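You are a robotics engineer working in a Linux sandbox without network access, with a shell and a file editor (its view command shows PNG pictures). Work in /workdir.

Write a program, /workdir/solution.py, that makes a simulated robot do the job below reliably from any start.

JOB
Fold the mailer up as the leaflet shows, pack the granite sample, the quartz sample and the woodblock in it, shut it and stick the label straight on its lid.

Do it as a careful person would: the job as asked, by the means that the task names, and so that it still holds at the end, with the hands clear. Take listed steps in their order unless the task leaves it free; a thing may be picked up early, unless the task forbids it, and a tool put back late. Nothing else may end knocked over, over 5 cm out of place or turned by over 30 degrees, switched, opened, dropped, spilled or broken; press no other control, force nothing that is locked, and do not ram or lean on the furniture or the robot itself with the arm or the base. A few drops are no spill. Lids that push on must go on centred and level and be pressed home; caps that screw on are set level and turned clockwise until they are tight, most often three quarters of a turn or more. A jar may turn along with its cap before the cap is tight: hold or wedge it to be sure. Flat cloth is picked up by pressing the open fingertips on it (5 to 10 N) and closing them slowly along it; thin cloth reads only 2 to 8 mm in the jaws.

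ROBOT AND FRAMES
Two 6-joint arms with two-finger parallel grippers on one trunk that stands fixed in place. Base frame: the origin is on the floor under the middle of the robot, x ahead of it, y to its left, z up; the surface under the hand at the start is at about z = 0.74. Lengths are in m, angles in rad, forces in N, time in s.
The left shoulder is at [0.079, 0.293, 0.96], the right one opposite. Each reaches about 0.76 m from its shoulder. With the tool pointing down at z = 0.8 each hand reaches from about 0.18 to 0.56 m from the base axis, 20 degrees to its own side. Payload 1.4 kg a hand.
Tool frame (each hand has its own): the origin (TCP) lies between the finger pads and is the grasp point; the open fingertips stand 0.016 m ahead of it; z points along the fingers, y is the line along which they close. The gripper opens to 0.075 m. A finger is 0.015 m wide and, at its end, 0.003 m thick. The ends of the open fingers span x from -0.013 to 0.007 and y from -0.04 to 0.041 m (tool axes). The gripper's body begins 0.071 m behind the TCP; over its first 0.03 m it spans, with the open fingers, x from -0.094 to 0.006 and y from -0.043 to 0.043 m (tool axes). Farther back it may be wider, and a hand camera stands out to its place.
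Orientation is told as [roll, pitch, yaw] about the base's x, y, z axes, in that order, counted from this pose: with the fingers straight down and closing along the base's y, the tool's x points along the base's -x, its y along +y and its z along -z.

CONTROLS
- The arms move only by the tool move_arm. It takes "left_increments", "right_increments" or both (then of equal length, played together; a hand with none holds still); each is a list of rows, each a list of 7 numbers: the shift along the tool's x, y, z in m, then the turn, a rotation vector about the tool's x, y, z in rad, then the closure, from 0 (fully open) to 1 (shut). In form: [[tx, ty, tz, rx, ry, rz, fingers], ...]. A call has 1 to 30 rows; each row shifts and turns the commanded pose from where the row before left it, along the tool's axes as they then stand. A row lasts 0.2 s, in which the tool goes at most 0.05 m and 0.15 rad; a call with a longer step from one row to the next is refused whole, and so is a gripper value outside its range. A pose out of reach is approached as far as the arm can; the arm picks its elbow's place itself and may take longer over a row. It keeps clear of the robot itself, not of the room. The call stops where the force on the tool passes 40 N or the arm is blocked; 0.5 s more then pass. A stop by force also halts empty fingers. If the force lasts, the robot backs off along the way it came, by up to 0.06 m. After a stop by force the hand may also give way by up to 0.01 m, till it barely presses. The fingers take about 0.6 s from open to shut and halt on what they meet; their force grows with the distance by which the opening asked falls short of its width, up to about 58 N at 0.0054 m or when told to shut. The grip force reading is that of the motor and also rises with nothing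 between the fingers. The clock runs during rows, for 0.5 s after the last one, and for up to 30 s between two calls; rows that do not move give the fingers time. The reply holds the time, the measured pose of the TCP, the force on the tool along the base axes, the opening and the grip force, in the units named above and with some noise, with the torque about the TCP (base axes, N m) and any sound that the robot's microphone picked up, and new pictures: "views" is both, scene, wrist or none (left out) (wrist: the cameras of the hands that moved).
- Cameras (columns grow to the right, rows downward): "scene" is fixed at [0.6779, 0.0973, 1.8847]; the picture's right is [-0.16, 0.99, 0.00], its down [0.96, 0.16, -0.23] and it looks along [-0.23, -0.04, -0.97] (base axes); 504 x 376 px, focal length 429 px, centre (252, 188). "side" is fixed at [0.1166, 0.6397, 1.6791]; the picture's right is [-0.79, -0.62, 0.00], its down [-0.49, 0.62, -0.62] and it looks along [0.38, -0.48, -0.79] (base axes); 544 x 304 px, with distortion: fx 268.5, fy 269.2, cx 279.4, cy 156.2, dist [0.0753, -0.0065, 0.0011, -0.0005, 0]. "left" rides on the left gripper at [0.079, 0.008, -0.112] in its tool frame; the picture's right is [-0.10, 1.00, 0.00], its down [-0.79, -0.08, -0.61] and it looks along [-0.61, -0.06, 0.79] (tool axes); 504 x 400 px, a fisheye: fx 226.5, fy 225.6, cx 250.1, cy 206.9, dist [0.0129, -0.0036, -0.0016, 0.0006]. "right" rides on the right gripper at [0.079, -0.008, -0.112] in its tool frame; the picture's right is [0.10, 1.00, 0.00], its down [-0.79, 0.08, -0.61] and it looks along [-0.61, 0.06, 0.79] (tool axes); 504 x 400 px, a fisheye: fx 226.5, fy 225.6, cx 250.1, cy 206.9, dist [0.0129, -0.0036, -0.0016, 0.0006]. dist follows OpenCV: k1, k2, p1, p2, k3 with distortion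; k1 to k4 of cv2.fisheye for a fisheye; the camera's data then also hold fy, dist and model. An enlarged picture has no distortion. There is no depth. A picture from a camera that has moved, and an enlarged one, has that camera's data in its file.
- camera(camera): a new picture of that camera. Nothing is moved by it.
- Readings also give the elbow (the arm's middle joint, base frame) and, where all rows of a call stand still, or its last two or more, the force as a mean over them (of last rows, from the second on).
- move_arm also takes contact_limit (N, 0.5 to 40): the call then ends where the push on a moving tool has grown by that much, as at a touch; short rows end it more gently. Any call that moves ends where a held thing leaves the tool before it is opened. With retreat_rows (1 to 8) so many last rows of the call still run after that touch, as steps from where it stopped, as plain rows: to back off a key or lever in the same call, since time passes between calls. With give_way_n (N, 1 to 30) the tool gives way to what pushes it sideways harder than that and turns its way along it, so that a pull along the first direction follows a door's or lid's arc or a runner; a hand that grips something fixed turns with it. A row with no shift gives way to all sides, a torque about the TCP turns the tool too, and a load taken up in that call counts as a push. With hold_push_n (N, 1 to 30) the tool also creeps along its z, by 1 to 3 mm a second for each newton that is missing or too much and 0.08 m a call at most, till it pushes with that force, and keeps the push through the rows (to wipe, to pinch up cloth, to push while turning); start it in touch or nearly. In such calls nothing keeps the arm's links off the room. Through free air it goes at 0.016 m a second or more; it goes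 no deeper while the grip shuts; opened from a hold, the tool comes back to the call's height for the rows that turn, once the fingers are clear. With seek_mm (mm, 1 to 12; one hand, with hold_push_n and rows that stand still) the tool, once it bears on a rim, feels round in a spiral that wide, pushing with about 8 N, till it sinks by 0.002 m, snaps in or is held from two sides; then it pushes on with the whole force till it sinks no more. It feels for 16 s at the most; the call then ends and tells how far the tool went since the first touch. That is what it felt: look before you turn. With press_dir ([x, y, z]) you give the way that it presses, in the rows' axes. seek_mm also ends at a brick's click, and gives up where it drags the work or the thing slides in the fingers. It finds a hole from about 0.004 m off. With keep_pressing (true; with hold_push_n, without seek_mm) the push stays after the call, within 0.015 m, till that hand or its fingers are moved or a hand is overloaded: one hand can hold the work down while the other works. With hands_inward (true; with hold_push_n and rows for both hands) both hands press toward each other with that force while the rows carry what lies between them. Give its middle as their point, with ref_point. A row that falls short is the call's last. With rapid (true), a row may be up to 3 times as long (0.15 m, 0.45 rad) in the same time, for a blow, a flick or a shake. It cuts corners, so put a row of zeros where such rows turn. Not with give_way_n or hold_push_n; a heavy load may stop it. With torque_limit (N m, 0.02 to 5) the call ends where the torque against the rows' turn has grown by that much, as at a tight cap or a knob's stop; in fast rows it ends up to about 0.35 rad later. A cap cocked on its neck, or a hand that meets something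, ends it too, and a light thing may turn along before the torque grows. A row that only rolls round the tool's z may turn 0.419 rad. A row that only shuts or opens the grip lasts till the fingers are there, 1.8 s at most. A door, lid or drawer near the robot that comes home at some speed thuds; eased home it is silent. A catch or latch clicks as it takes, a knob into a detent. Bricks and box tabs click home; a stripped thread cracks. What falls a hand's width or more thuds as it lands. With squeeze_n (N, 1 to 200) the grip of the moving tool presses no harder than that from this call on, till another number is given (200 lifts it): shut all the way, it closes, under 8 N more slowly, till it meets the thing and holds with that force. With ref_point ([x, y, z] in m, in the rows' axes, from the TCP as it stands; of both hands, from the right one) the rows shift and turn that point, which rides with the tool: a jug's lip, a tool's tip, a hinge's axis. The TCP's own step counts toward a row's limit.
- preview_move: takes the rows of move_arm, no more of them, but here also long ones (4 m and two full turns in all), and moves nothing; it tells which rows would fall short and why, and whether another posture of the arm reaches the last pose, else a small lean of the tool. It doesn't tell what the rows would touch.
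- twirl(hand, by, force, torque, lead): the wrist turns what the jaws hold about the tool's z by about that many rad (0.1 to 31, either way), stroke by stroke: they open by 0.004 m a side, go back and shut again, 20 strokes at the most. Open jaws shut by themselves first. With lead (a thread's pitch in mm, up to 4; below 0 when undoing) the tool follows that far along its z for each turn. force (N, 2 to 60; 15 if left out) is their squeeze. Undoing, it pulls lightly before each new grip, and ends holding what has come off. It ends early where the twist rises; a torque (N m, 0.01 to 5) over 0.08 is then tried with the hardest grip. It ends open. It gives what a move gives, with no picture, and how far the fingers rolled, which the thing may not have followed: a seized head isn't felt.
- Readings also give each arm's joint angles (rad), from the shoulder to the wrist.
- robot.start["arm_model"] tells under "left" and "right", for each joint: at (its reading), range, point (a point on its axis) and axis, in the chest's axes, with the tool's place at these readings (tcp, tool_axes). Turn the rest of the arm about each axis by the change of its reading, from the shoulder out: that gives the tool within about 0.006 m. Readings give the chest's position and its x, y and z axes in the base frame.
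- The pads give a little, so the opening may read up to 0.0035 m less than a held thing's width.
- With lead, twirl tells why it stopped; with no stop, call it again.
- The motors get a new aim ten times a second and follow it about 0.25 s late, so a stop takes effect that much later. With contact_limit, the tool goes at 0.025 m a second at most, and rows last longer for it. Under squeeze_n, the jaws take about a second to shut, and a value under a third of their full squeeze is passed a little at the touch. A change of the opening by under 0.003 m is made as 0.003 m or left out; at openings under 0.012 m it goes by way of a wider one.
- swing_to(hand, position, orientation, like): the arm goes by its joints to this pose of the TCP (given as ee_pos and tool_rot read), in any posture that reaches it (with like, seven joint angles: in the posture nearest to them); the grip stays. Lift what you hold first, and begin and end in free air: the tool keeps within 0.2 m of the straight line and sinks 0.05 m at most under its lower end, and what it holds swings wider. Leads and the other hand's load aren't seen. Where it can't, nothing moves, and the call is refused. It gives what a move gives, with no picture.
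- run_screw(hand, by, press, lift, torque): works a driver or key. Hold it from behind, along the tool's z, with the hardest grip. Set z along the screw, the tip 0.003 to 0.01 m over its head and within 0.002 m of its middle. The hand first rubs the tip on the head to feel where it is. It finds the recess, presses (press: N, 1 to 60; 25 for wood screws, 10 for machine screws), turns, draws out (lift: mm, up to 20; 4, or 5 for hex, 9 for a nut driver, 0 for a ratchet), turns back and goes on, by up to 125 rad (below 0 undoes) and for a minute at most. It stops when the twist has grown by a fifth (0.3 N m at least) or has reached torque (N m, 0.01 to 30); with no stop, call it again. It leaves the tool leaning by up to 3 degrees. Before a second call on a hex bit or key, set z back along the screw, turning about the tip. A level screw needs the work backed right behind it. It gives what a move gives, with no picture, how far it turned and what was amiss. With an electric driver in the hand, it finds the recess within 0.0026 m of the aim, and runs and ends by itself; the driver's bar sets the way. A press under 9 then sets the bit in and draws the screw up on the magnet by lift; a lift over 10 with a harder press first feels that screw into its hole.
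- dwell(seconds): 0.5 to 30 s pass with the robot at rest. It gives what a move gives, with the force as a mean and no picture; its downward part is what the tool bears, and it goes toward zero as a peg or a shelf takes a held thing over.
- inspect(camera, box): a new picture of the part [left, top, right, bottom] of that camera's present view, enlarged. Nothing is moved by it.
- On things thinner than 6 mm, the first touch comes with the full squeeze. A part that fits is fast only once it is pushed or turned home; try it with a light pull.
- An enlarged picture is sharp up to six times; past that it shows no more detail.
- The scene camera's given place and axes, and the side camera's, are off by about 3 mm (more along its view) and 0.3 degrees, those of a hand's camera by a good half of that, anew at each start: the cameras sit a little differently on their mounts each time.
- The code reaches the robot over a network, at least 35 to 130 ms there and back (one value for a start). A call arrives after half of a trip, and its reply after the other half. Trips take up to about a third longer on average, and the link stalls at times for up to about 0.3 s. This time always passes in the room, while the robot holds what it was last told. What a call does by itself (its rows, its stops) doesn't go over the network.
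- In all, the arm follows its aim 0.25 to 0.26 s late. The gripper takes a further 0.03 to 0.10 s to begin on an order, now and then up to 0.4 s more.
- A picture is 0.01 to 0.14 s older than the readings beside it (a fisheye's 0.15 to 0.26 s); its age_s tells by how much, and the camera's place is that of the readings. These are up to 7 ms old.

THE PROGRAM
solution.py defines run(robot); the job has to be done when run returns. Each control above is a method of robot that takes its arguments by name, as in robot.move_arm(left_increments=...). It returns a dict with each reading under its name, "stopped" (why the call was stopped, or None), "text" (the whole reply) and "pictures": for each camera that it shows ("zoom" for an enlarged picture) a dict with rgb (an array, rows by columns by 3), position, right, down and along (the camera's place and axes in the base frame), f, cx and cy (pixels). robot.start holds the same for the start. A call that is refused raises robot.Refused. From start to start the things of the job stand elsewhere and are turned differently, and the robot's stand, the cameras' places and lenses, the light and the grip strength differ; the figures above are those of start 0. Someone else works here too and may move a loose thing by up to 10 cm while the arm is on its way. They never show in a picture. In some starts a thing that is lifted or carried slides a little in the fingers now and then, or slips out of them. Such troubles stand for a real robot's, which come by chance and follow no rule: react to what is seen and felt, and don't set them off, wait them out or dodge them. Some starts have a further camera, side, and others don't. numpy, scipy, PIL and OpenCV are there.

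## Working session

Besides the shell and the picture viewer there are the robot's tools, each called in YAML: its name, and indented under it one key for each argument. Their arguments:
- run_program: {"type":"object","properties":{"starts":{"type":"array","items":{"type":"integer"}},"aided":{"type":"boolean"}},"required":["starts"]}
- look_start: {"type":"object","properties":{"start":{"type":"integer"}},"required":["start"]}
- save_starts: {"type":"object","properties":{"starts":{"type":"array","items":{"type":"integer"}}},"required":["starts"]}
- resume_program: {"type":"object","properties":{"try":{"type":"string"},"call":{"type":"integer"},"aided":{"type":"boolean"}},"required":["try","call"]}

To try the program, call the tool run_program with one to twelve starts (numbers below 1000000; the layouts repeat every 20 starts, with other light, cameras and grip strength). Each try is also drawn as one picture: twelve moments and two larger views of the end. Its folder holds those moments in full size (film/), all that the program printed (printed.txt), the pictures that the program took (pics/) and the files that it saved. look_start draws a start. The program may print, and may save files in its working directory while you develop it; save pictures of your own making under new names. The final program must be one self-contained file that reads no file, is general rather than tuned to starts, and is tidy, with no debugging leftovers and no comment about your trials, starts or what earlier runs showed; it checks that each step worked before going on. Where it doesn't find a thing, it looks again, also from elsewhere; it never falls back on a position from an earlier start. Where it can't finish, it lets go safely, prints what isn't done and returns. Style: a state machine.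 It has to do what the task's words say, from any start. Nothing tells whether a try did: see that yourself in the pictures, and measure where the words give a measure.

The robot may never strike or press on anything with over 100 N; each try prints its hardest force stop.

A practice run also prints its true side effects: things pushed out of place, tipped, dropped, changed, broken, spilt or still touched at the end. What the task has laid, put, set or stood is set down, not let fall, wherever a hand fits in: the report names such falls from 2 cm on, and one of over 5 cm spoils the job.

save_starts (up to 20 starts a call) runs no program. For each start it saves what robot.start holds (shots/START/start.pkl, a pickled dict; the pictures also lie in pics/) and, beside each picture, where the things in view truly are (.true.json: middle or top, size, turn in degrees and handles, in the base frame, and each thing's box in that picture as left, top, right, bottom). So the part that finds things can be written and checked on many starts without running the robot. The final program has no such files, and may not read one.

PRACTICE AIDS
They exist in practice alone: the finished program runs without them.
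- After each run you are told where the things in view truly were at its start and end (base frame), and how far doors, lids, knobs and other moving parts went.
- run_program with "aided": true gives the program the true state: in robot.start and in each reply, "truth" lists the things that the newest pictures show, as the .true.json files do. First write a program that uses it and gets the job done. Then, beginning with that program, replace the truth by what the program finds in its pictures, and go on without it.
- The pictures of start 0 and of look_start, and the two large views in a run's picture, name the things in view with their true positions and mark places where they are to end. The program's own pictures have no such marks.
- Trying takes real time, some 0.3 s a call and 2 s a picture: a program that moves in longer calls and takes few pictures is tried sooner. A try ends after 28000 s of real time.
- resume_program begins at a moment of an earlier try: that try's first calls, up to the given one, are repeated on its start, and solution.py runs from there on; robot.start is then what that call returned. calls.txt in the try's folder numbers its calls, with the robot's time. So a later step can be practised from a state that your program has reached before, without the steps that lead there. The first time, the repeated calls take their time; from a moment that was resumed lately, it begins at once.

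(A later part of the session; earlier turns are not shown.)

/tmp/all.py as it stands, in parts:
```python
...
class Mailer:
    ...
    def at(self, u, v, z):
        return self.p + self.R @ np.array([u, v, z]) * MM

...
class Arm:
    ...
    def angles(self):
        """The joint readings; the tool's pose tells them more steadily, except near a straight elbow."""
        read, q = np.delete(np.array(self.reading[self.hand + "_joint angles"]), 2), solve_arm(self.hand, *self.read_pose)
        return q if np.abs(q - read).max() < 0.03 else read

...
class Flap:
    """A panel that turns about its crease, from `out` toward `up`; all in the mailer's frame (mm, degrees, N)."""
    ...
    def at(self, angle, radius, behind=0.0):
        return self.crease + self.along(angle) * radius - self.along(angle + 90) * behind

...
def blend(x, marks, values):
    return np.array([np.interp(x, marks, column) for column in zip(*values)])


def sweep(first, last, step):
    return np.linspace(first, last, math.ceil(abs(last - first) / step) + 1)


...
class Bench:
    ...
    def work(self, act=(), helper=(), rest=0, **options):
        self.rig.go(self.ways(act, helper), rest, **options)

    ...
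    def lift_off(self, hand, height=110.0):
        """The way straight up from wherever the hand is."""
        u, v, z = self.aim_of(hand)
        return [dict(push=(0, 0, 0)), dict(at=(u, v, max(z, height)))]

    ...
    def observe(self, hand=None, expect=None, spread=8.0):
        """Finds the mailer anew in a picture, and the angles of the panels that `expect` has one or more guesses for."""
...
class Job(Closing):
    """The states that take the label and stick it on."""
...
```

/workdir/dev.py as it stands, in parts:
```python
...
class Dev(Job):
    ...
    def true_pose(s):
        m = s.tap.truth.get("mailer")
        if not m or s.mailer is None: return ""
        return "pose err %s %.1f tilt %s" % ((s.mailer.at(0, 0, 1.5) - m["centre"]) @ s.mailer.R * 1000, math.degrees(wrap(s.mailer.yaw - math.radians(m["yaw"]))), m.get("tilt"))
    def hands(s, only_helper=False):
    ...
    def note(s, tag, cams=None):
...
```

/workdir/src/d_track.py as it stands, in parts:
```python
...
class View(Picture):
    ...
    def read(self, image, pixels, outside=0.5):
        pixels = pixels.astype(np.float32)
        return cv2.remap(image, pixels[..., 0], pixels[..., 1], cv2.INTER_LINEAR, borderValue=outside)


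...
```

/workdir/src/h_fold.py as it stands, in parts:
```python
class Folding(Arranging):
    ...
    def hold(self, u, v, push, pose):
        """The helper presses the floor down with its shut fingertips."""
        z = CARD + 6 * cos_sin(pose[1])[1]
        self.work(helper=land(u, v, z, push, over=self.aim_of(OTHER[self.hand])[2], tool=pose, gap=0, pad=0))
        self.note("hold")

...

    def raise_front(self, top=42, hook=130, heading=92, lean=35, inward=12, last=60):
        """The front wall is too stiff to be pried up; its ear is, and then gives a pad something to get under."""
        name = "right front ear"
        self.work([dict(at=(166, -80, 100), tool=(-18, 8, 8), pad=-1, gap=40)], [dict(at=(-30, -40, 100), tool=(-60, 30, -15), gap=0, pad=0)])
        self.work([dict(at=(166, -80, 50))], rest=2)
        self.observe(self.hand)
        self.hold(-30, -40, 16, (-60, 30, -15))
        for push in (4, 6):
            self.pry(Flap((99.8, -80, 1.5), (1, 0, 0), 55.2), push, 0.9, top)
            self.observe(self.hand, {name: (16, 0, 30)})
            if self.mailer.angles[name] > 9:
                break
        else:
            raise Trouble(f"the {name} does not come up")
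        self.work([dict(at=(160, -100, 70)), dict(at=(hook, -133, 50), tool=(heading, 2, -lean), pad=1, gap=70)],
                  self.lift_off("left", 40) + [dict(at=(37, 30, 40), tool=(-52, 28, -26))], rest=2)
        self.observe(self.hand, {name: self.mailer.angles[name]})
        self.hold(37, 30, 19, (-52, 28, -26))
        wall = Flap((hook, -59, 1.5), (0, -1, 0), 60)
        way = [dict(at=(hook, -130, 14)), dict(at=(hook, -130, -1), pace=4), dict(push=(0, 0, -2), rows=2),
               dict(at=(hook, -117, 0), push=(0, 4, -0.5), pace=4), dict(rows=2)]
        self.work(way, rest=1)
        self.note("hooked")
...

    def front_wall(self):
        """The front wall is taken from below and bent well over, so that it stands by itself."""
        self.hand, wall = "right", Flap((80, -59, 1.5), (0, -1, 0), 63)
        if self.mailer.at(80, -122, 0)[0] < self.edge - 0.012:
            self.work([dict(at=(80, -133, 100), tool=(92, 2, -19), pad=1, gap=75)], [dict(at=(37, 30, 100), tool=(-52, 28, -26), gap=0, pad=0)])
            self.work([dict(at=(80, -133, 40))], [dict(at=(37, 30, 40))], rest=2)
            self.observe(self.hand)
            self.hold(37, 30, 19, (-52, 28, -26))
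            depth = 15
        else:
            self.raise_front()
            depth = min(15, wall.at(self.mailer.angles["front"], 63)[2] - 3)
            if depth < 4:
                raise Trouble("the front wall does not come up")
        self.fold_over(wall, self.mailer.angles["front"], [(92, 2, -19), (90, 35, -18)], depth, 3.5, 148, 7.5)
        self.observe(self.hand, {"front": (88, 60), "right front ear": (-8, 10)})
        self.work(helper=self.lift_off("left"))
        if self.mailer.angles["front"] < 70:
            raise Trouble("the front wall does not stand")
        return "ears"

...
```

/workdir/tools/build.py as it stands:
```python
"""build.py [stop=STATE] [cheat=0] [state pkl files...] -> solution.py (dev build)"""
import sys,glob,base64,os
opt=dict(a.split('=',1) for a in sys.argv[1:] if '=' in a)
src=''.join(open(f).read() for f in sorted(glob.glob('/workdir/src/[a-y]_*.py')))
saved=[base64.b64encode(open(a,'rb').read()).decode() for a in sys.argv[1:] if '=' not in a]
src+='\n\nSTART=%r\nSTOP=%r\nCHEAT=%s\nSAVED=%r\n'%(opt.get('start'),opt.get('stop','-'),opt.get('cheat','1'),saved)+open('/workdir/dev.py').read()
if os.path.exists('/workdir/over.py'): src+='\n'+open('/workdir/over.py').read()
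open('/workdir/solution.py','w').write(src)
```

run_program:
  starts: [2,8,12,17]
  aided: true

```text
start 2: the program ran to its end; ended at 122 s after 76 calls; force stops 0; side effects: sample box is still touched; picture: runs/052_start2/film.png
truly, at the start (base frame, m): mailer middle [0.415, 0.061, 0.741], turned -70.0 degrees; granite sample middle [0.54, 0.474, 0.749], turned 45.0 degrees; mailer inside top [0.418, 0.063, 0.743], turned -70.0 degrees; quartz sample middle [0.612, 0.324, 0.749], turned 15.0 degrees; woodblock middle [0.342, -0.261, 0.749], turned -23.0 degrees; label middle [0.596, -0.253, 0.815], turned -88.0 degrees; mailer right front ear middle [0.373, -0.088, 0.741], turned to -0.0 degrees (shut 90.0, open 0.0); mailer front wall middle [0.33, 0.031, 0.741], turned to 0.0 degrees (shut 90.0, open 0.0); mailer right outer wall middle [0.46, -0.066, 0.741], turned to -0.0 degrees (shut 90.0, open 0.0); mailer right wall top middle [0.472, -0.099, 0.741], turned to 0.0 degrees (shut 90.0, open 0.0); mailer right inner wall middle [0.484, -0.131, 0.741], turned to 0.0 degrees (shut 90.0, open 0.0); mailer right back ear middle [0.541, -0.027, 0.741], turned to 0.0 degrees (shut 90.0, open 0.0); mailer left front ear middle [0.288, 0.15, 0.741], turned to -0.0 degrees (shut 90.0, open 0.0); mailer back wall middle [0.5, 0.092, 0.741], turned to -0.0 degrees (shut 90.0, open 0.0); mailer left inner wall middle [0.345, 0.253, 0.741], turned to 0.0 degrees (shut 90.0, open 0.0); mailer left outer wall middle [0.369, 0.188, 0.741], turned to -0.0 degrees (shut 90.0, open 0.0)
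truly, at the end (base frame, m): mailer middle [0.4, 0.044, 0.741], turned -88.0 degrees; granite sample middle [0.54, 0.474, 0.749], turned 45.0 degrees; mailer inside top [0.404, 0.045, 0.743], turned -88.0 degrees; quartz sample middle [0.612, 0.324, 0.749], turned 15.0 degrees; woodblock middle [0.342, -0.261, 0.749], turned -23.0 degrees; label middle [0.596, -0.253, 0.815], turned -88.0 degrees; mailer right front ear middle [0.315, -0.078, 0.76], turned to 39.3 degrees (shut 90.0, open 0.0); mailer back wall middle [0.491, 0.047, 0.741], turned to 0.0 degrees (shut 90.0, open 0.0); mailer front wall middle [0.31, 0.042, 0.743], turned to 3.3 degrees (shut 90.0, open 0.0); mailer right outer wall middle [0.404, -0.091, 0.742], turned to 0.1 degrees (shut 90.0, open 0.0); mailer right back ear middle [0.493, -0.079, 0.742], turned to 0.1 degrees (shut 90.0, open 0.0); mailer right wall top middle [0.405, -0.125, 0.742], turned to -0.1 degrees (shut 90.0, open 0.0); mailer lid middle [0.579, 0.049, 0.742], turned to 0.0 degrees (shut 90.0, open 0.0); mailer left outer wall middle [0.396, 0.179, 0.742], turned to 0.1 degrees (shut 90.0, open 0.0); mailer left back ear middle [0.486, 0.173, 0.742], turned to 0.3 degrees (shut 90.0, open 0.0); mailer right inner wall middle [0.406, -0.16, 0.742], turned to -0.0 degrees (shut 90.0, open 0.0)
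truly, parts that move: mailer right front ear turns from 90 (shut) to 0 (open) degrees: -0 at the start, -0 to 76.7 on the way, 39.3 at the end; mailer front wall turns from 90 (shut) to 0 (open) degrees: 0 at the start, 0 to 18.7 on the way, 3.3 at the end; mailer right outer wall turns from 90 (shut) to 0 (open) degrees: -0 at the start, -0 to 0.1 on the way, 0.1 at the end; mailer right wall top turns from 90 (shut) to 0 (open) degrees: 0 at the start, -0.1 to 0 on the way, -0.1 at the end; mailer right inner wall turns from 90 (shut) to 0 (open) degrees: 0 at the start, 0 to 0 on the way, -0 at the end; mailer right back ear turns from 90 (shut) to 0 (open) degrees: 0 at the start, 0 to 0.1 on the way, 0.1 at the end; mailer left front ear turns from 90 (shut) to 0 (open) degrees: -0 at the start, -0 to 0.1 on the way, 0.1 at the end; mailer back wall turns from 90 (shut) to 0 (open) degrees: -0 at the start, -0 to -0 on the way, 0 at the end
FAILED in front_wall the front wall does not come up

start 8: the program ran to its end; ended at 179 s after 102 calls; force stops 0; side effects: none; picture: runs/052_start8/film.png
truly, at the start (base frame, m): mailer middle [0.34, 0.088, 0.741], turned -82.0 degrees; granite sample middle [0.36, 0.367, 0.749], turned 77.0 degrees; mailer inside top [0.344, 0.089, 0.743], turned -82.0 degrees; quartz sample middle [0.473, 0.328, 0.749], turned -34.0 degrees; woodblock middle [0.359, -0.371, 0.749], turned 57.0 degrees; label middle [0.478, -0.317, 0.815], turned -82.0 degrees; mailer left front ear middle [0.234, 0.201, 0.741], turned to -0.0 degrees (shut 90.0, open 0.0); mailer left outer wall middle [0.321, 0.222, 0.741], turned to -0.0 degrees (shut 90.0, open 0.0); mailer front wall middle [0.25, 0.076, 0.741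], turned to -0.0 degrees (shut 90.0, open 0.0); mailer left wall top middle [0.316, 0.256, 0.741], turned to 0.0 degrees (shut 90.0, open 0.0); mailer right front ear middle [0.269, -0.049, 0.741], turned to -0.0 degrees (shut 90.0, open 0.0); mailer left inner wall middle [0.311, 0.29, 0.741], turned to 0.0 degrees (shut 90.0, open 0.0); mailer left back ear middle [0.41, 0.226, 0.741], turned to 0.0 degrees (shut 90.0, open 0.0); mailer back wall middle [0.43, 0.101, 0.741], turned to -0.0 degrees (shut 90.0, open 0.0); mailer right wall top middle [0.363, -0.08, 0.741], turned to 0.0 degrees (shut 90.0, open 0.0); mailer right outer wall middle [0.359, -0.046, 0.741], turned to -0.0 degrees (shut 90.0, open 0.0)
truly, at the end (base frame, m): mailer middle [0.398, 0.069, 0.741], turned -89.0 degrees; granite sample middle [0.36, 0.367, 0.749], turned 77.0 degrees; mailer inside top [0.401, 0.069, 0.743], turned -89.0 degrees; quartz sample middle [0.485, 0.353, 0.749], turned -34.0 degrees; woodblock middle [0.359, -0.371, 0.749], turned 57.0 degrees; label middle [0.478, -0.317, 0.815], turned -82.0 degrees; mailer right front ear middle [0.335, -0.054, 0.775], turned to 36.8 degrees (shut 90.0, open 0.0); mailer front wall middle [0.319, 0.067, 0.766], turned to 51.0 degrees (shut 90.0, open 0.0); mailer right outer wall middle [0.401, -0.066, 0.742], turned to 0.0 degrees (shut 90.0, open 0.0); mailer back wall middle [0.488, 0.071, 0.742], turned to 0.0 degrees (shut 90.0, open 0.0); mailer right wall top middle [0.402, -0.101, 0.742], turned to 0.5 degrees (shut 90.0, open 0.0); mailer right back ear middle [0.49, -0.055, 0.742], turned to 0.3 degrees (shut 90.0, open 0.0); mailer right inner wall middle [0.403, -0.135, 0.742], turned to -0.1 degrees (shut 90.0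, open 0.0); mailer lid middle [0.577, 0.073, 0.742], turned to -0.0 degrees (shut 90.0, open 0.0); mailer left outer wall middle [0.394, 0.204, 0.742], turned to 0.2 degrees (shut 90.0, open 0.0); mailer left back ear middle [0.483, 0.197, 0.742], turned to 0.0 degrees (shut 90.0, open 0.0)
truly, parts that move: mailer left front ear turns from 90 (shut) to 0 (open) degrees: -0 at the start, -0 to -0 on the way, 0 at the end; mailer left outer wall turns from 90 (shut) to 0 (open) degrees: -0 at the start, -0 to 0.2 on the way, 0.2 at the end; mailer front wall turns from 90 (shut) to 0 (open) degrees: -0 at the start, -0 to 93 on the way, 51 at the end; mailer left wall top turns from 90 (shut) to 0 (open) degrees: 0 at the start, 0 to 0 on the way, 0 at the end; mailer right front ear turns from 90 (shut) to 0 (open) degrees: -0 at the start, -0 to 74 on the way, 36.8 at the end; mailer left inner wall turns from 90 (shut) to 0 (open) degrees: 0 at the start, 0 to 0 on the way, 0 at the end; mailer left back ear turns from 90 (shut) to 0 (open) degrees: 0 at the start, 0 to 0 on the way, 0 at the end; mailer back wall turns from 90 (shut) to 0 (open) degrees: -0 at the start, -0 to 0.1 on the way, 0 at the end
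FAILED in front_wall the front wall does not stand

start 12: the program ran to its end; ended at 184 s after 104 calls; force stops 0; side effects: none; picture: runs/052_start12/film.png
truly, at the start (base frame, m): mailer middle [0.426, 0.05, 0.741], turned -74.0 degrees; granite sample middle [0.358, 0.374, 0.749], turned 96.0 degrees; mailer inside top [0.43, 0.052, 0.743], turned -74.0 degrees; quartz sample middle [0.451, 0.307, 0.749], turned 0.0 degrees; woodblock middle [0.331, -0.282, 0.749], turned -76.0 degrees; label middle [0.525, -0.244, 0.815], turned -72.0 degrees; mailer left front ear middle [0.305, 0.147, 0.741], turned to -0.0 degrees (shut 90.0, open 0.0); mailer left outer wall middle [0.389, 0.18, 0.741], turned to -0.0 degrees (shut 90.0, open 0.0); mailer left wall top middle [0.379, 0.214, 0.741], turned to 0.0 degrees (shut 90.0, open 0.0); mailer left inner wall middle [0.37, 0.247, 0.741], turned to 0.0 degrees (shut 90.0, open 0.0); mailer front wall middle [0.339, 0.026, 0.741], turned to 0.0 degrees (shut 90.0, open 0.0); mailer right front ear middle [0.375, -0.095, 0.741], turned to -0.0 degrees (shut 90.0, open 0.0); mailer left back ear middle [0.477, 0.196, 0.741], turned to 0.0 degrees (shut 90.0, open 0.0); mailer back wall middle [0.513, 0.075, 0.741], turned to -0.0 degrees (shut 90.0, open 0.0); mailer right outer wall middle [0.463, -0.079, 0.741], turned to -0.0 degrees (shut 90.0, open 0.0); mailer right wall top middle [0.473, -0.113, 0.741], turned to 0.0 degrees (shut 90.0, open 0.0)
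truly, at the end (base frame, m): mailer middle [0.388, 0.066, 0.741], turned -86.0 degrees; granite sample middle [0.358, 0.374, 0.749], turned 96.0 degrees; mailer inside top [0.392, 0.066, 0.743], turned -86.0 degrees; quartz sample middle [0.506, 0.338, 0.749], turned 0.0 degrees; woodblock middle [0.331, -0.282, 0.749], turned -76.0 degrees; label middle [0.525, -0.244, 0.815], turned -72.0 degrees; mailer right front ear middle [0.333, -0.06, 0.775], turned to 36.0 degrees (shut 90.0, open 0.0); mailer front wall middle [0.311, 0.06, 0.767], turned to 54.2 degrees (shut 90.0, open 0.0); mailer right outer wall middle [0.398, -0.069, 0.742], turned to 0.0 degrees (shut 90.0, open 0.0); mailer back wall middle [0.479, 0.072, 0.742], turned to 0.0 degrees (shut 90.0, open 0.0); mailer right wall top middle [0.4, -0.104, 0.742], turned to 0.1 degrees (shut 90.0, open 0.0); mailer right back ear middle [0.486, -0.054, 0.742], turned to 0.3 degrees (shut 90.0, open 0.0); mailer right inner wall middle [0.403, -0.138, 0.742], turned to -0.0 degrees (shut 90.0, open 0.0); mailer lid middle [0.567, 0.078, 0.742], turned to -0.0 degrees (shut 90.0, open 0.0); mailer left outer wall middle [0.379, 0.2, 0.742], turned to 0.1 degrees (shut 90.0, open 0.0); mailer left back ear middle [0.468, 0.198, 0.742], turned to 0.0 degrees (shut 90.0, open 0.0)
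truly, parts that move: mailer left front ear turns from 90 (shut) to 0 (open) degrees: -0 at the start, -0 to -0 on the way, 0 at the end; mailer left outer wall turns from 90 (shut) to 0 (open) degrees: -0 at the start, -0 to 0.2 on the way, 0.1 at the end; mailer left wall top turns from 90 (shut) to 0 (open) degrees: 0 at the start, 0 to 0.9 on the way, 0.9 at the end; mailer left inner wall turns from 90 (shut) to 0 (open) degrees: 0 at the start, 0 to 0 on the way, -0 at the end; mailer front wall turns from 90 (shut) to 0 (open) degrees: 0 at the start, 0 to 93.7 on the way, 54.2 at the end; mailer right front ear turns from 90 (shut) to 0 (open) degrees: -0 at the start, -0 to 71.5 on the way, 36 at the end; mailer left back ear turns from 90 (shut) to 0 (open) degrees: 0 at the start, 0 to 0 on the way, 0 at the end; mailer back wall turns from 90 (shut) to 0 (open) degrees: -0 at the start, -0 to -0 on the way, 0 at the end
FAILED in front_wall the front wall does not stand

start 17: the program ran to its end; ended at 164 s after 95 calls; force stops 1, the hardest at 40 N; side effects: none; picture: runs/052_start17/film.png
truly, at the start (base frame, m): mailer middle [0.449, 0.017, 0.741], turned -102.0 degrees; granite sample middle [0.299, 0.302, 0.749], turned 5.0 degrees; mailer inside top [0.453, 0.017, 0.743], turned -102.0 degrees; quartz sample middle [0.437, 0.355, 0.749], turned 76.0 degrees; woodblock middle [0.316, -0.298, 0.749], turned 171.0 degrees; label middle [0.524, -0.238, 0.815], turned -121.0 degrees; mailer left front ear middle [0.388, 0.16, 0.741], turned to -0.0 degrees (shut 90.0, open 0.0); mailer right front ear middle [0.335, -0.087, 0.741], turned to -0.0 degrees (shut 90.0, open 0.0); mailer left outer wall middle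 [0.477, 0.149, 0.741], turned to -0.0 degrees (shut 90.0, open 0.0); mailer left wall top middle [0.485, 0.183, 0.741], turned to 0.0 degrees (shut 90.0, open 0.0); mailer front wall middle [0.361, 0.036, 0.741], turned to 0.0 degrees (shut 90.0, open 0.0); mailer left inner wall middle [0.492, 0.217, 0.741], turned to 0.0 degrees (shut 90.0, open 0.0); mailer right outer wall middle [0.42, -0.115, 0.741], turned to -0.0 degrees (shut 90.0, open 0.0); mailer right wall top middle [0.413, -0.149, 0.741], turned to 0.0 degrees (shut 90.0, open 0.0); mailer right inner wall middle [0.406, -0.182, 0.741], turned to 0.0 degrees (shut 90.0, open 0.0); mailer left back ear middle [0.563, 0.122, 0.741], turned to 0.0 degrees (shut 90.0, open 0.0)
truly, at the end (base frame, m): mailer middle [0.397, 0.089, 0.741], turned -90.0 degrees; granite sample middle [0.28, 0.352, 0.749], turned 5.0 degrees; mailer inside top [0.401, 0.089, 0.743], turned -90.0 degrees; quartz sample middle [0.452, 0.378, 0.749], turned 77.0 degrees; woodblock middle [0.316, -0.298, 0.749], turned 171.0 degrees; label middle [0.524, -0.238, 0.815], turned -121.0 degrees; mailer right front ear middle [0.308, -0.035, 0.752], turned to 23.1 degrees (shut 90.0, open 0.0); mailer back wall middle [0.488, 0.088, 0.742], turned to 0.0 degrees (shut 90.0, open 0.0); mailer right outer wall middle [0.397, -0.046, 0.742], turned to 0.0 degrees (shut 90.0, open 0.0); mailer front wall middle [0.307, 0.089, 0.742], turned to -0.0 degrees (shut 90.0, open 0.0); mailer right back ear middle [0.486, -0.038, 0.742], turned to 0.1 degrees (shut 90.0, open 0.0); mailer right wall top middle [0.396, -0.081, 0.742], turned to 1.1 degrees (shut 90.0, open 0.0); mailer right inner wall middle [0.396, -0.115, 0.742], turned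 to -0.0 degrees (shut 90.0, open 0.0); mailer lid middle [0.577, 0.088, 0.742], turned to -0.0 degrees (shut 90.0, open 0.0); mailer left back ear middle [0.487, 0.214, 0.742], turned to 0.1 degrees (shut 90.0, open 0.0); mailer left outer wall middle [0.398, 0.224, 0.742], turned to 0.1 degrees (shut 90.0, open 0.0)
truly, parts that move: mailer left front ear turns from 90 (shut) to 0 (open) degrees: -0 at the start, -0 to 0.1 on the way, 0.1 at the end; mailer right front ear turns from 90 (shut) to 0 (open) degrees: -0 at the start, -0 to 57.1 on the way, 23.1 at the end; mailer left outer wall turns from 90 (shut) to 0 (open) degrees: -0 at the start, -0 to 0.1 on the way, 0.1 at the end; mailer left wall top turns from 90 (shut) to 0 (open) degrees: 0 at the start, 0 to 0 on the way, 0 at the end; mailer front wall turns from 90 (shut) to 0 (open) degrees: 0 at the start, 0 to 0 on the way, -0 at the end; mailer left inner wall turns from 90 (shut) to 0 (open) degrees: 0 at the start, 0 to 0 on the way, 0 at the end; mailer right outer wall turns from 90 (shut) to 0 (open) degrees: -0 at the start, -0.1 to -0 on the way, 0 at the end; mailer right wall top turns from 90 (shut) to 0 (open) degrees: 0 at the start, 0 to 1.2 on the way, 1.1 at the end
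FAILED in front_wall a move was stopped on its way
```

```bash
cd /workdir; for s in 2 8 12 17; do echo "-- $s"; sed -n '/== front_wall/,$p' runs/052_start$s/log.txt | sed -n '/pried/,$p' | grep -v "^hold" | tail -n +2 | cut -c1-230| sed 's/pose err//; s/tilt 0$//; s/ l \[.*w0.0\/[0-9]*//'; done
```

```text
-- 2
  look #60 right n=352 rfe 16/17  [ 0.8  0.8 -0.2] 0.4 
  look #62 right n=366 rfe 16/17  [-0.8 -0.3 -0.2] 0.5 
hooked #65 t112 r [ 130 -117    0] d[-1  2  2] F[-1  5 -1] w71.4/2 | rfe=15 |  [-0.8 -0.3  0.8] -0.5 
lifted #67 t114 r [ 122 -112   24] d[1 2 2] F[-2  4  2] w71.4/2 | fron=13 rfe=51 |  [-0.8 -0.3  0.8] -0.5 
lifted #69 t116 r [ 118 -103   37] d[-1 -2  0] F[-1  6  2] w71.4/2 | fron=19 rfe=73 |  [-0.8 -0.3  0.8] -0.5 
lifted #71 t118 r [118 -88  50] d[ 2 -4  3] F[-1  6 -1] w71.4/2 | fron=19 rfe=77 |  [-0.8 -0.3  0.8] -0.5 
  look #73 right n=310 fron 4/3 rfe 38/39  [0.  0.8 0.6] -0.3 
TROUBLE the front wall does not come up
failed #74 t121 r [  79 -134   40] d[0 0 0] F[-1  0  0] w75.0/0 | fron=3 rfe=39 |  [0.  0.8 0.6] -0.3 
-- 8
  look #77 right n=361 rfe 24/25  [-0.4  1.7  0.8] 0.3 
  look #79 right n=364 rfe 23/25  [-0.5 -0.1  2. ] 0.3 
hooked #82 t141 r [ 122 -117    0] d[1 3 3] F[-1  5 -3] w71.0/1 | rfe=22 |  [-0.5 -1.1  2. ] 0.3 
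lifted #84 t143 r [ 119 -112   24] d[0 3 2] F[-1  4  4] w71.4/2 | fron=16 rfe=53 |  [-0.5 -1.1  2. ] 0.3 
lifted #86 t145 r [ 118 -103   37] d[1 2 3] F[-1  4  2] w71.0/2 | fron=20 rfe=71 |  [-0.5 -1.1  2. ] 0.3 
lifted #88 t146 r [118 -95  46] d[ 1 -3  1] F[-1  5  2] w71.0/2 | fron=23 rfe=74 |  [-0.5 -1.1  2. ] 0.3 
  look #90 right n=294 fron 7/8 rfe 34/37  [0.4 0.6 1.6] 0.2 
caught #92 t154 r [ 80 -98  44] d[-1  5 -2] F[3 3 2] w38.4/1 | fron=51 rfe=37 |  [-0.6 -1.4  1.6] -0.8 
folded #94 t157 r [ 80 -16  30] d[ -2 -40 -11] F[-1  8 -5] w26.9/3 | fron=93 rfe=37 |  [-0.6 -1.4  1.6] -0.8 
  look #98 right n=303 fron 51/51 rfe -8/37  [-0.   0.4  1. ] 0.5 
TROUBLE the front wall does not stand
failed #100 t179 r [ 78 -81  96] d[0 1 3] F[-1 -1 -1] w45.4/0 | fron=51 rfe=37 |  [-0.   0.4  1. ] 0.5 
-- 12
  look #79 right n=339 rfe 14/15  [-0.2  1.8  1.1] -0.1 
  look #81 right n=364 rfe 14/15  [-1.3 -0.5  0.3] 0.0 
hooked #84 t145 r [ 128 -117    0] d[-1  1  1] F[-1  5 -2] w70.0/2 | rfe=12 |  [-1.3 -0.5  1.3] 0.0 
lifted #86 t147 r [ 123 -112   24] d[1 1 1] F[-1  5  3] w70.0/2 | fron=13 rfe=49 |  [-1.3 -0.5  1.3] 0.0 
lifted #88 t149 r [ 120 -103   37] d[0 0 0] F[-1  5  3] w70.0/3 | fron=20 rfe=69 |  [-1.3 -0.5  1.3] 0.0 
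lifted #90 t151 r [120 -88  50] d[ 2 -6 -1] F[-1  4  0] w70.0/2 | fron=26 rfe=72 |  [-1.3 -0.5  1.3] 0.0 
  look #92 right n=305 fron 7/6 rfe 35/36  [-1.4 -0.   1. ] 0.2 
caught #94 t158 r [ 80 -97  44] d[ 1  4 -4] F[2 2 4] w38.7/2 | fron=46 rfe=36 |  [-1.6 -4.   1. ] -1.8 
folded #96 t161 r [ 80 -16  30] d[ -4 -37  -8] F[-1  8 -7] w26.2/2 | fron=93 rfe=36 |  [-1.6 -4.   1. ] -1.8 
  look #100 right n=295 fron 51/54 rfe -8/36  [-1.6  0.9  1.7] -0.1 
TROUBLE the front wall does not stand
failed #102 t184 r [ 78 -84  94] d[-2  1  2] F[-1 -1  0] w45.0/0 | fron=54 rfe=36 |  [-1.6  0.9  1.7] -0.1 
-- 17
  look #88 right n=353 rfe 25/26  [-2.3  1.   2.4] -0.7 
  look #90 right n=396 rfe 24/26  [-1.9  0.4  1.6] -0.7 
   TEXT #92 stops so far: 1, the hardest at 40 N
   TEXT #92 stopped in row 13 (right hand): the force on the tool passed its limit at 40 N (the readings are from after the stop); the commanded pose is now the measured one
TROUBLE a move was stopped on its way
failed #93 t163 r [ 111 -116    3] d[1 0 0] F[ 1  1 -1] w71.0/0 | rfe=23 rt=1 |  [-1.9  0.4  2.6] -0.7 
```

```bash
cd /workdir
python3 - <<'E'
f='src/h_fold.py'
s=open(f).read();i=s.index('        self.work([dict(at=(160, -100, 70))');j=s.index('    def front_wall(self')
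s=s[:i]+'''        if not hook:
            return
        self.work([dict(at=(160, -100, 70)), dict(at=(hook, -133, 50), tool=(heading, 2, -lean), pad=1, gap=70)],
                  self.lift_off("left", 40) + [dict(at=(42, 30, 40), tool=(-52, 28, -26))], rest=2)
        self.observe(self.hand, {name: self.mailer.angles[name]})
        self.hold(42, 30, 19, (-52, 28, -26))
        wall = Flap((hook, -59, 1.5), (0, -1, 0), 60)
        way = [dict(at=(hook, -128, 14)), dict(at=(hook, -128, -1), pace=4), dict(push=(0, 0, -2), rows=2), dict(push=(0, 0, -0.7)),
               dict(at=(hook, -120, 0), push=(0, 3, -0.5), pace=3), dict(push=(-0.5, inward, 0), rows=2)]
        self.work(way, rest=1)
        self.note("hooked")
        self.work([dict(at=wall.at(a, 60) - (0, 0, 1.5), push=blend(a, (0, 14, 24, 40), [(-0.5, inward, 0.5), (-1, inward, 2.3), (-1, inward - 1, 2), (-0.5, 4, 1.5)]))
                   for a in sweep(0, 40, 5)[1:]], rest=1)
        self.note("lifted")
        self.work([dict(at=wall.at(20, 60), push=(0, 0, 0), rows=4), dict(at=wall.at(20, 76), rows=2),
                   dict(at=(80, -133, 40), tool=(92, 2, -19), gap=75)], rest=2)
        self.observe(self.hand, {"front": (15, 0), name: (15, 30)})

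'''+s[j:]
s=s.replace('top=42, hook=130, heading=92, lean=35, inward=12, last=60','top=42, hook=109, heading=110, lean=22, inward=6.5')
open(f,'w').write(s)
E
cat > over.py <<'E'

def _raise(s):
    Job.raise_front(s, *{2: (42, 109, 110, 22, 6.5), 8: (36, 111, 110, 24, 6.5), 12: (42, 109, 106, 18, 7.5), 3: (42, 0)}[s.layout])
Dev.raise_front = _raise
def _front(s):
    if s.layout == 3:
        s.hand = "right"; s.raise_front(); s.work([dict(at=(160, -100, 90))], s.lift_off("left", 60))
    return Job.front_wall(s)
Dev.front_wall = _front
E
python3 tools/build.py stop=ears cheat=0; python3 tools/dry.py 2 8 12 3 stop=ears times=1
```

```text
-- 2
plan 1, clear 0, to_middle 13, front_wall 62 79
-- 8
plan 1, clear 13, clear 0, to_middle 12, front_wall 62 91
-- 12
   slide:1277<stroke:1326 r n=15 bodyr=4@14
plan 1, clear 13, clear 0, to_middle 12, front_wall 62 92
-- 3
plan 1, clear 15, clear 0, to_middle 14, front_wall 55 87
```

run_program:
  starts: [2,8,12,3]
  aided: true

```text
start 2: the program ran to its end; ended at 129 s after 79 calls; force stops 0; side effects: sample box is still touched; picture: runs/053_start2/film.png
truly, at the start (base frame, m): mailer middle [0.415, 0.061, 0.741], turned -70.0 degrees; granite sample middle [0.54, 0.474, 0.749], turned 45.0 degrees; mailer inside top [0.418, 0.063, 0.743], turned -70.0 degrees; quartz sample middle [0.612, 0.324, 0.749], turned 15.0 degrees; woodblock middle [0.342, -0.261, 0.749], turned -23.0 degrees; label middle [0.596, -0.253, 0.815], turned -88.0 degrees; mailer right front ear middle [0.373, -0.088, 0.741], turned to -0.0 degrees (shut 90.0, open 0.0); mailer front wall middle [0.33, 0.031, 0.741], turned to 0.0 degrees (shut 90.0, open 0.0); mailer right outer wall middle [0.46, -0.066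, 0.741], turned to -0.0 degrees (shut 90.0, open 0.0); mailer right wall top middle [0.472, -0.099, 0.741], turned to 0.0 degrees (shut 90.0, open 0.0); mailer right inner wall middle [0.484, -0.131, 0.741], turned to 0.0 degrees (shut 90.0, open 0.0); mailer right back ear middle [0.541, -0.027, 0.741], turned to 0.0 degrees (shut 90.0, open 0.0); mailer left front ear middle [0.288, 0.15, 0.741], turned to -0.0 degrees (shut 90.0, open 0.0); mailer back wall middle [0.5, 0.092, 0.741], turned to -0.0 degrees (shut 90.0, open 0.0); mailer left inner wall middle [0.345, 0.253, 0.741], turned to 0.0 degrees (shut 90.0, open 0.0); mailer left outer wall middle [0.369, 0.188, 0.741], turned to -0.0 degrees (shut 90.0, open 0.0)
truly, at the end (base frame, m): mailer middle [0.395, 0.048, 0.741], turned -89.0 degrees; granite sample middle [0.54, 0.474, 0.749], turned 45.0 degrees; mailer inside top [0.399, 0.048, 0.743], turned -89.0 degrees; quartz sample middle [0.612, 0.324, 0.749], turned 15.0 degrees; woodblock middle [0.342, -0.261, 0.749], turned -23.0 degrees; label middle [0.596, -0.253, 0.815], turned -88.0 degrees; mailer back wall middle [0.486, 0.049, 0.741], turned to 0.0 degrees (shut 90.0, open 0.0); mailer right front ear middle [0.308, -0.077, 0.751], turned to 16.9 degrees (shut 90.0, open 0.0); mailer front wall middle [0.305, 0.048, 0.743], turned to 3.1 degrees (shut 90.0, open 0.0); mailer right outer wall middle [0.396, -0.087, 0.741], turned to 0.0 degrees (shut 90.0, open 0.0); mailer right back ear middle [0.486, -0.077, 0.742], turned to 0.1 degrees (shut 90.0, open 0.0); mailer right wall top middle [0.397, -0.121, 0.742], turned to -0.0 degrees (shut 90.0, open 0.0); mailer lid middle [0.575, 0.05, 0.742], turned to -0.0 degrees (shut 90.0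, open 0.0); mailer left outer wall middle [0.394, 0.183, 0.742], turned to 0.0 degrees (shut 90.0, open 0.0); mailer left back ear middle [0.483, 0.176, 0.742], turned to 0.2 degrees (shut 90.0, open 0.0); mailer right lid wing middle [0.576, -0.065, 0.742], turned to 0.0 degrees (shut 90.0, open 0.0)
truly, parts that move: mailer right front ear turns from 90 (shut) to 0 (open) degrees: -0 at the start, -0 to 41.8 on the way, 16.9 at the end; mailer front wall turns from 90 (shut) to 0 (open) degrees: 0 at the start, 0 to 3.1 on the way, 3.1 at the end; mailer right outer wall turns from 90 (shut) to 0 (open) degrees: -0 at the start, -0 to 0.1 on the way, 0 at the end; mailer right wall top turns from 90 (shut) to 0 (open) degrees: 0 at the start, 0 to 0 on the way, -0 at the end; mailer right inner wall turns from 90 (shut) to 0 (open) degrees: 0 at the start, 0 to 0 on the way, -0 at the end; mailer right back ear turns from 90 (shut) to 0 (open) degrees: 0 at the start, 0 to 0.1 on the way, 0.1 at the end; mailer left front ear turns from 90 (shut) to 0 (open) degrees: -0 at the start, -0 to 0.1 on the way, 0.1 at the end; mailer back wall turns from 90 (shut) to 0 (open) degrees: -0 at the start, -0 to -0 on the way, 0 at the end
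FAILED in front_wall the front wall does not come up

start 8: the program ran to its end; ended at 174 s after 97 calls; force stops 0; side effects: none; picture: runs/053_start8/film.png
truly, at the start (base frame, m): mailer middle [0.34, 0.088, 0.741], turned -82.0 degrees; granite sample middle [0.36, 0.367, 0.749], turned 77.0 degrees; mailer inside top [0.344, 0.089, 0.743], turned -82.0 degrees; quartz sample middle [0.473, 0.328, 0.749], turned -34.0 degrees; woodblock middle [0.359, -0.371, 0.749], turned 57.0 degrees; label middle [0.478, -0.317, 0.815], turned -82.0 degrees; mailer left front ear middle [0.234, 0.201, 0.741], turned to -0.0 degrees (shut 90.0, open 0.0); mailer left outer wall middle [0.321, 0.222, 0.741], turned to -0.0 degrees (shut 90.0, open 0.0); mailer front wall middle [0.25, 0.076, 0.741], turned to -0.0 degrees (shut 90.0, open 0.0); mailer left wall top middle [0.316, 0.256, 0.741], turned to 0.0 degrees (shut 90.0, open 0.0); mailer right front ear middle [0.269, -0.049, 0.741], turned to -0.0 degrees (shut 90.0, open 0.0); mailer left inner wall middle [0.311, 0.29, 0.741], turned to 0.0 degrees (shut 90.0, open 0.0); mailer left back ear middle [0.41, 0.226, 0.741], turned to 0.0 degrees (shut 90.0, open 0.0); mailer back wall middle [0.43, 0.101, 0.741], turned to -0.0 degrees (shut 90.0, open 0.0); mailer right wall top middle [0.363, -0.08, 0.741], turned to 0.0 degrees (shut 90.0, open 0.0); mailer right outer wall middle [0.359, -0.046, 0.741], turned to -0.0 degrees (shut 90.0, open 0.0)
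truly, at the end (base frame, m): mailer middle [0.397, 0.068, 0.741], turned -90.0 degrees; granite sample middle [0.36, 0.367, 0.749], turned 77.0 degrees; mailer inside top [0.401, 0.068, 0.743], turned -90.0 degrees; quartz sample middle [0.484, 0.351, 0.749], turned -34.0 degrees; woodblock middle [0.359, -0.371, 0.749], turned 57.0 degrees; label middle [0.478, -0.317, 0.815], turned -82.0 degrees; mailer right front ear middle [0.327, -0.055, 0.772], turned to 23.9 degrees (shut 90.0, open 0.0); mailer front wall middle [0.319, 0.069, 0.766], turned to 50.7 degrees (shut 90.0, open 0.0); mailer right outer wall middle [0.397, -0.067, 0.742], turned to 0.0 degrees (shut 90.0, open 0.0); mailer back wall middle [0.488, 0.067, 0.742], turned to 0.0 degrees (shut 90.0, open 0.0); mailer right wall top middle [0.396, -0.102, 0.742], turned to 0.5 degrees (shut 90.0, open 0.0); mailer right back ear middle [0.486, -0.059, 0.742], turned to 0.2 degrees (shut 90.0, open 0.0); mailer right inner wall middle [0.396, -0.136, 0.742], turned to -0.0 degrees (shut 90.0, open 0.0); mailer lid middle [0.577, 0.067, 0.742], turned to -0.0 degrees (shut 90.0, open 0.0); mailer left outer wall middle [0.398, 0.203, 0.742], turned to 0.1 degrees (shut 90.0, open 0.0); mailer left back ear middle [0.487, 0.194, 0.742], turned to 0.0 degrees (shut 90.0, open 0.0)
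truly, parts that move: mailer left front ear turns from 90 (shut) to 0 (open) degrees: -0 at the start, -0 to -0 on the way, 0 at the end; mailer left outer wall turns from 90 (shut) to 0 (open) degrees: -0 at the start, -0 to 0.2 on the way, 0.1 at the end; mailer front wall turns from 90 (shut) to 0 (open) degrees: -0 at the start, -0 to 92.3 on the way, 50.7 at the end; mailer left wall top turns from 90 (shut) to 0 (open) degrees: 0 at the start, 0 to 0 on the way, 0 at the end; mailer right front ear turns from 90 (shut) to 0 (open) degrees: -0 at the start, -0 to 54.2 on the way, 23.9 at the end; mailer left inner wall turns from 90 (shut) to 0 (open) degrees: 0 at the start, 0 to 0 on the way, 0 at the end; mailer left back ear turns from 90 (shut) to 0 (open) degrees: 0 at the start, 0 to 0 on the way, 0 at the end; mailer back wall turns from 90 (shut) to 0 (open) degrees: -0 at the start, -0 to -0 on the way, 0 at the end
FAILED in front_wall the front wall does not stand

start 12: the program ran to its end; ended at 151 s after 91 calls; force stops 0; side effects: sample box is still touched; picture: runs/053_start12/film.png
truly, at the start (base frame, m): mailer middle [0.426, 0.05, 0.741], turned -74.0 degrees; granite sample middle [0.358, 0.374, 0.749], turned 96.0 degrees; mailer inside top [0.43, 0.052, 0.743], turned -74.0 degrees; quartz sample middle [0.451, 0.307, 0.749], turned 0.0 degrees; woodblock middle [0.331, -0.282, 0.749], turned -76.0 degrees; label middle [0.525, -0.244, 0.815], turned -72.0 degrees; mailer left front ear middle [0.305, 0.147, 0.741], turned to -0.0 degrees (shut 90.0, open 0.0); mailer left outer wall middle [0.389, 0.18, 0.741], turned to -0.0 degrees (shut 90.0, open 0.0); mailer left wall top middle [0.379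, 0.214, 0.741], turned to 0.0 degrees (shut 90.0, open 0.0); mailer left inner wall middle [0.37, 0.247, 0.741], turned to 0.0 degrees (shut 90.0, open 0.0); mailer front wall middle [0.339, 0.026, 0.741], turned to 0.0 degrees (shut 90.0, open 0.0); mailer right front ear middle [0.375, -0.095, 0.741], turned to -0.0 degrees (shut 90.0, open 0.0); mailer left back ear middle [0.477, 0.196, 0.741], turned to 0.0 degrees (shut 90.0, open 0.0); mailer back wall middle [0.513, 0.075, 0.741], turned to -0.0 degrees (shut 90.0, open 0.0); mailer right outer wall middle [0.463, -0.079, 0.741], turned to -0.0 degrees (shut 90.0, open 0.0); mailer right wall top middle [0.473, -0.113, 0.741], turned to 0.0 degrees (shut 90.0, open 0.0)
truly, at the end (base frame, m): mailer middle [0.384, 0.068, 0.741], turned -88.0 degrees; granite sample middle [0.358, 0.374, 0.749], turned 96.0 degrees; mailer inside top [0.388, 0.068, 0.743], turned -88.0 degrees; quartz sample middle [0.504, 0.337, 0.749], turned 0.0 degrees; woodblock middle [0.331, -0.282, 0.749], turned -76.0 degrees; label middle [0.525, -0.244, 0.815], turned -72.0 degrees; mailer back wall middle [0.475, 0.071, 0.742], turned to 0.0 degrees (shut 90.0, open 0.0); mailer right front ear middle [0.3, -0.061, 0.749], turned to 15.9 degrees (shut 90.0, open 0.0); mailer front wall middle [0.294, 0.064, 0.742], turned to 1.3 degrees (shut 90.0, open 0.0); mailer right outer wall middle [0.389, -0.067, 0.741], turned to 0.0 degrees (shut 90.0, open 0.0); mailer right back ear middle [0.478, -0.055, 0.742], turned to 0.1 degrees (shut 90.0, open 0.0); mailer right wall top middle [0.39, -0.102, 0.742], turned to 0.0 degrees (shut 90.0, open 0.0); mailer lid middle [0.563, 0.074, 0.742], turned to 0.0 degrees (shut 90.0,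 open 0.0); mailer left outer wall middle [0.379, 0.203, 0.742], turned to 0.3 degrees (shut 90.0, open 0.0); mailer left back ear middle [0.469, 0.197, 0.742], turned to 0.0 degrees (shut 90.0, open 0.0); mailer right lid wing middle [0.568, -0.041, 0.742], turned to 0.1 degrees (shut 90.0, open 0.0)
truly, parts that move: mailer left front ear turns from 90 (shut) to 0 (open) degrees: -0 at the start, -0 to -0 on the way, 0 at the end; mailer left outer wall turns from 90 (shut) to 0 (open) degrees: -0 at the start, -0 to 0.3 on the way, 0.3 at the end; mailer left wall top turns from 90 (shut) to 0 (open) degrees: 0 at the start, 0 to 0.4 on the way, 0.4 at the end; mailer left inner wall turns from 90 (shut) to 0 (open) degrees: 0 at the start, 0 to 0 on the way, -0 at the end; mailer front wall turns from 90 (shut) to 0 (open) degrees: 0 at the start, 0 to 1.3 on the way, 1.3 at the end; mailer right front ear turns from 90 (shut) to 0 (open) degrees: -0 at the start, -0 to 40.1 on the way, 15.9 at the end; mailer left back ear turns from 90 (shut) to 0 (open) degrees: 0 at the start, 0 to 0 on the way, 0 at the end; mailer back wall turns from 90 (shut) to 0 (open) degrees: -0 at the start, -0 to -0 on the way, 0 at the end
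FAILED in front_wall the front wall does not come up

start 3: the program ran to its end; ended at 101 s after 59 calls; force stops 1, the hardest at 40 N; side effects: sample box is still touched; sample box right side is still touched; picture: runs/053_start3/film.png
truly, at the start (base frame, m): mailer middle [0.454, -0.037, 0.741], turned -106.0 degrees; granite sample middle [0.538, 0.384, 0.749], turned -96.0 degrees; mailer inside top [0.458, -0.038, 0.743], turned -106.0 degrees; quartz sample middle [0.627, 0.218, 0.749], turned 64.0 degrees; woodblock middle [0.433, -0.449, 0.749], turned -84.0 degrees; label middle [0.567, -0.387, 0.815], turned -88.0 degrees; mailer right inner wall middle [0.398, -0.233, 0.741], turned to 0.0 degrees (shut 90.0, open 0.0); mailer right wall top middle [0.407, -0.2, 0.741], turned to 0.0 degrees (shut 90.0, open 0.0); mailer right front ear middle [0.334, -0.133, 0.741], turned to -0.0 degrees (shut 90.0, open 0.0); mailer right outer wall middle [0.417, -0.167, 0.741], turned to -0.0 degrees (shut 90.0, open 0.0); mailer right back ear middle [0.505, -0.183, 0.741], turned to 0.0 degrees (shut 90.0, open 0.0); mailer front wall middle [0.368, -0.012, 0.741], turned to 0.0 degrees (shut 90.0, open 0.0); mailer back wall middle [0.541, -0.062, 0.741], turned to -0.0 degrees (shut 90.0, open 0.0); mailer right lid wing middle [0.595, -0.198, 0.741], turned to 0.0 degrees (shut 90.0, open 0.0); label feeder middle [0.61, -0.385, 0.777], turned -88.0 degrees; mailer lid middle [0.627, -0.087, 0.741], turned to -0.0 degrees (shut 90.0, open 0.0)
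truly, at the end (base frame, m): mailer middle [0.439, -0.011, 0.742], turned -102.0 degrees; granite sample middle [0.538, 0.384, 0.749], turned -96.0 degrees; mailer inside top [0.443, -0.012, 0.743], turned -102.0 degrees; quartz sample middle [0.613, 0.239, 0.749], turned 64.0 degrees; woodblock middle [0.433, -0.449, 0.749], turned -84.0 degrees; label middle [0.567, -0.387, 0.815], turned -88.0 degrees; mailer right outer wall middle [0.411, -0.143, 0.741], turned to -0.0 degrees (shut 90.0, open 0.0); mailer right wall top middle [0.403, -0.177, 0.742], turned to 0.7 degrees (shut 90.0, open 0.0); mailer left front ear middle [0.379, 0.131, 0.742], turned to 0.1 degrees (shut 90.0, open 0.0); mailer right inner wall middle [0.396, -0.21, 0.742], turned to -0.0 degrees (shut 90.0, open 0.0); mailer left outer wall middle [0.468, 0.121, 0.742], turned to 0.0 degrees (shut 90.0, open 0.0); mailer right back ear middle [0.5, -0.153, 0.742], turned to 0.2 degrees (shut 90.0, open 0.0); mailer front wall middle [0.351, 0.008, 0.742], turned to 0.1 degrees (shut 90.0, open 0.0); mailer left wall top middle [0.476, 0.155, 0.742], turned to 0.0 degrees (shut 90.0, open 0.0); mailer right front ear middle [0.325, -0.115, 0.742], turned to 0.0 degrees (shut 90.0, open 0.0); mailer left inner wall middle [0.483, 0.189, 0.742], turned to 0.0 degrees (shut 90.0, open 0.0)
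truly, parts that move: mailer right inner wall turns from 90 (shut) to 0 (open) degrees: 0 at the start, 0 to 0 on the way, -0 at the end; mailer right wall top turns from 90 (shut) to 0 (open) degrees: 0 at the start, 0 to 0.7 on the way, 0.7 at the end; mailer right front ear turns from 90 (shut) to 0 (open) degrees: -0 at the start, -0 to -0 on the way, 0 at the end; mailer right outer wall turns from 90 (shut) to 0 (open) degrees: -0 at the start, -0 to -0 on the way, -0 at the end; mailer right back ear turns from 90 (shut) to 0 (open) degrees: 0 at the start, 0 to 0.2 on the way, 0.2 at the end; mailer front wall turns from 90 (shut) to 0 (open) degrees: 0 at the start, 0 to 0.1 on the way, 0.1 at the end; mailer back wall turns from 90 (shut) to 0 (open) degrees: -0 at the start, -0 to -0 on the way, -0 at the end; mailer right lid wing turns from 90 (shut) to 0 (open) degrees: 0 at the start, 0 to 0 on the way, 0 at the end
FAILED in to_middle a move was stopped on its way
```

```bash
cd /workdir; for s in 2 8 12 3; do echo "-- $s"; sed -n '/== front_wall/,$p' runs/053_start$s/log.txt | sed -n '/pried/,$p' | grep -v "^hold" | tail -n +2 | cut -c1-230| sed 's/pose err//; s/tilt 0$//; s/ l \[.*w0.0\/[0-9]*//'; done
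```

```text
-- 2
  look #67 right n=342 rfe 16/17  [0.2 1.  0.3] 0.4 
  look #69 right n=375 rfe 15/17  [-0.4  0.  -0.4] 0.6 
hooked #72 t123 r [ 109 -120    0] d[0 0 1] F[-1  7  0] w71.6/3 | rfe=14 |  [-0.4  0.   0.6] 0.6 
lifted #74 t126 r [ 109 -105   39] d[-14  26  17] F[-1  1  0] w71.1/0 | fron=3 rfe=17 |  [-1.4  0.   0.6] -0.4 
  look #76 right n=305 fron 3/3 rfe 16/17  [-1.6 -0.1  0.6] -0.2 
TROUBLE the front wall does not come up
failed #77 t129 r [  80 -133   40] d[-1 -2  0] F[-1  0  0] w75.0/0 | fron=3 rfe=17 |  [-1.6 -0.1  0.6] -0.2 
-- 8
  look #76 right n=312 rfe 11/12  [-0.6  0.8  0.5] 0.5 
  look #78 right n=371 rfe 10/12  [-0.9 -0.4  0.8] 0.6 
hooked #81 t139 r [ 111 -120    0] d[3 0 1] F[-2  9 -3] w69.4/3 | rfe=10 |  [-0.9 -0.4  1.8] 0.6 
lifted #83 t142 r [ 111 -105   39] d[ 1 -5 -1] F[-1  4  1] w69.1/3 | fron=17 rfe=54 |  [-0.9 -0.4  1.8] 0.6 
  look #85 right n=299 fron 5/5 rfe 23/24  [0.2 0.7 1.7] 0.5 
caught #87 t149 r [ 80 -98  46] d[ 0  0 -4] F[2 4 2] w38.4/2 | fron=45 rfe=24 |  [-0.7 -1.3  1.7] -0.5 
folded #89 t152 r [ 80 -16  30] d[ -2 -40 -13] F[ 0  8 -5] w26.9/3 | fron=92 rfe=24 |  [-0.7 -1.3  1.7] -0.5 
  look #93 right n=309 fron 51/51 rfe 19/24  [-1.1  1.4  0.9] -0.4 
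TROUBLE the front wall does not stand
failed #95 t174 r [ 79 -81  96] d[-1  1  1] F[ 0 -1  1] w45.4/0 | fron=51 rfe=24 |  [-1.1  1.4  0.9] -0.4 
-- 12
  look #79 right n=337 rfe 15/16  [0.1 2.1 0.9] 0.0 
  look #81 right n=361 rfe 14/16  [-1.4 -0.1  0.2] 0.3 
hooked #84 t145 r [ 109 -120    0] d[3 4 2] F[-2  7  0] w70.3/3 | rfe=12 |  [-0.5 -2.1  1.2] -0.7 
lifted #86 t147 r [ 109 -105   39] d[-16  26  15] F[0 0 1] w69.5/0 | fron=1 rfe=16 |  [-0.5 -2.1  1.2] -0.7 
  look #88 right n=304 fron 2/1 rfe 15/16  [-1.  -0.3  1. ] 0.1 
TROUBLE the front wall does not come up
failed #89 t150 r [  79 -136   40] d[-2 -1  1] F[-1  0 -1] w72.5/0 | fron=1 rfe=16 |  [-1.  -0.3  1. ] 0.1 
-- 3
```

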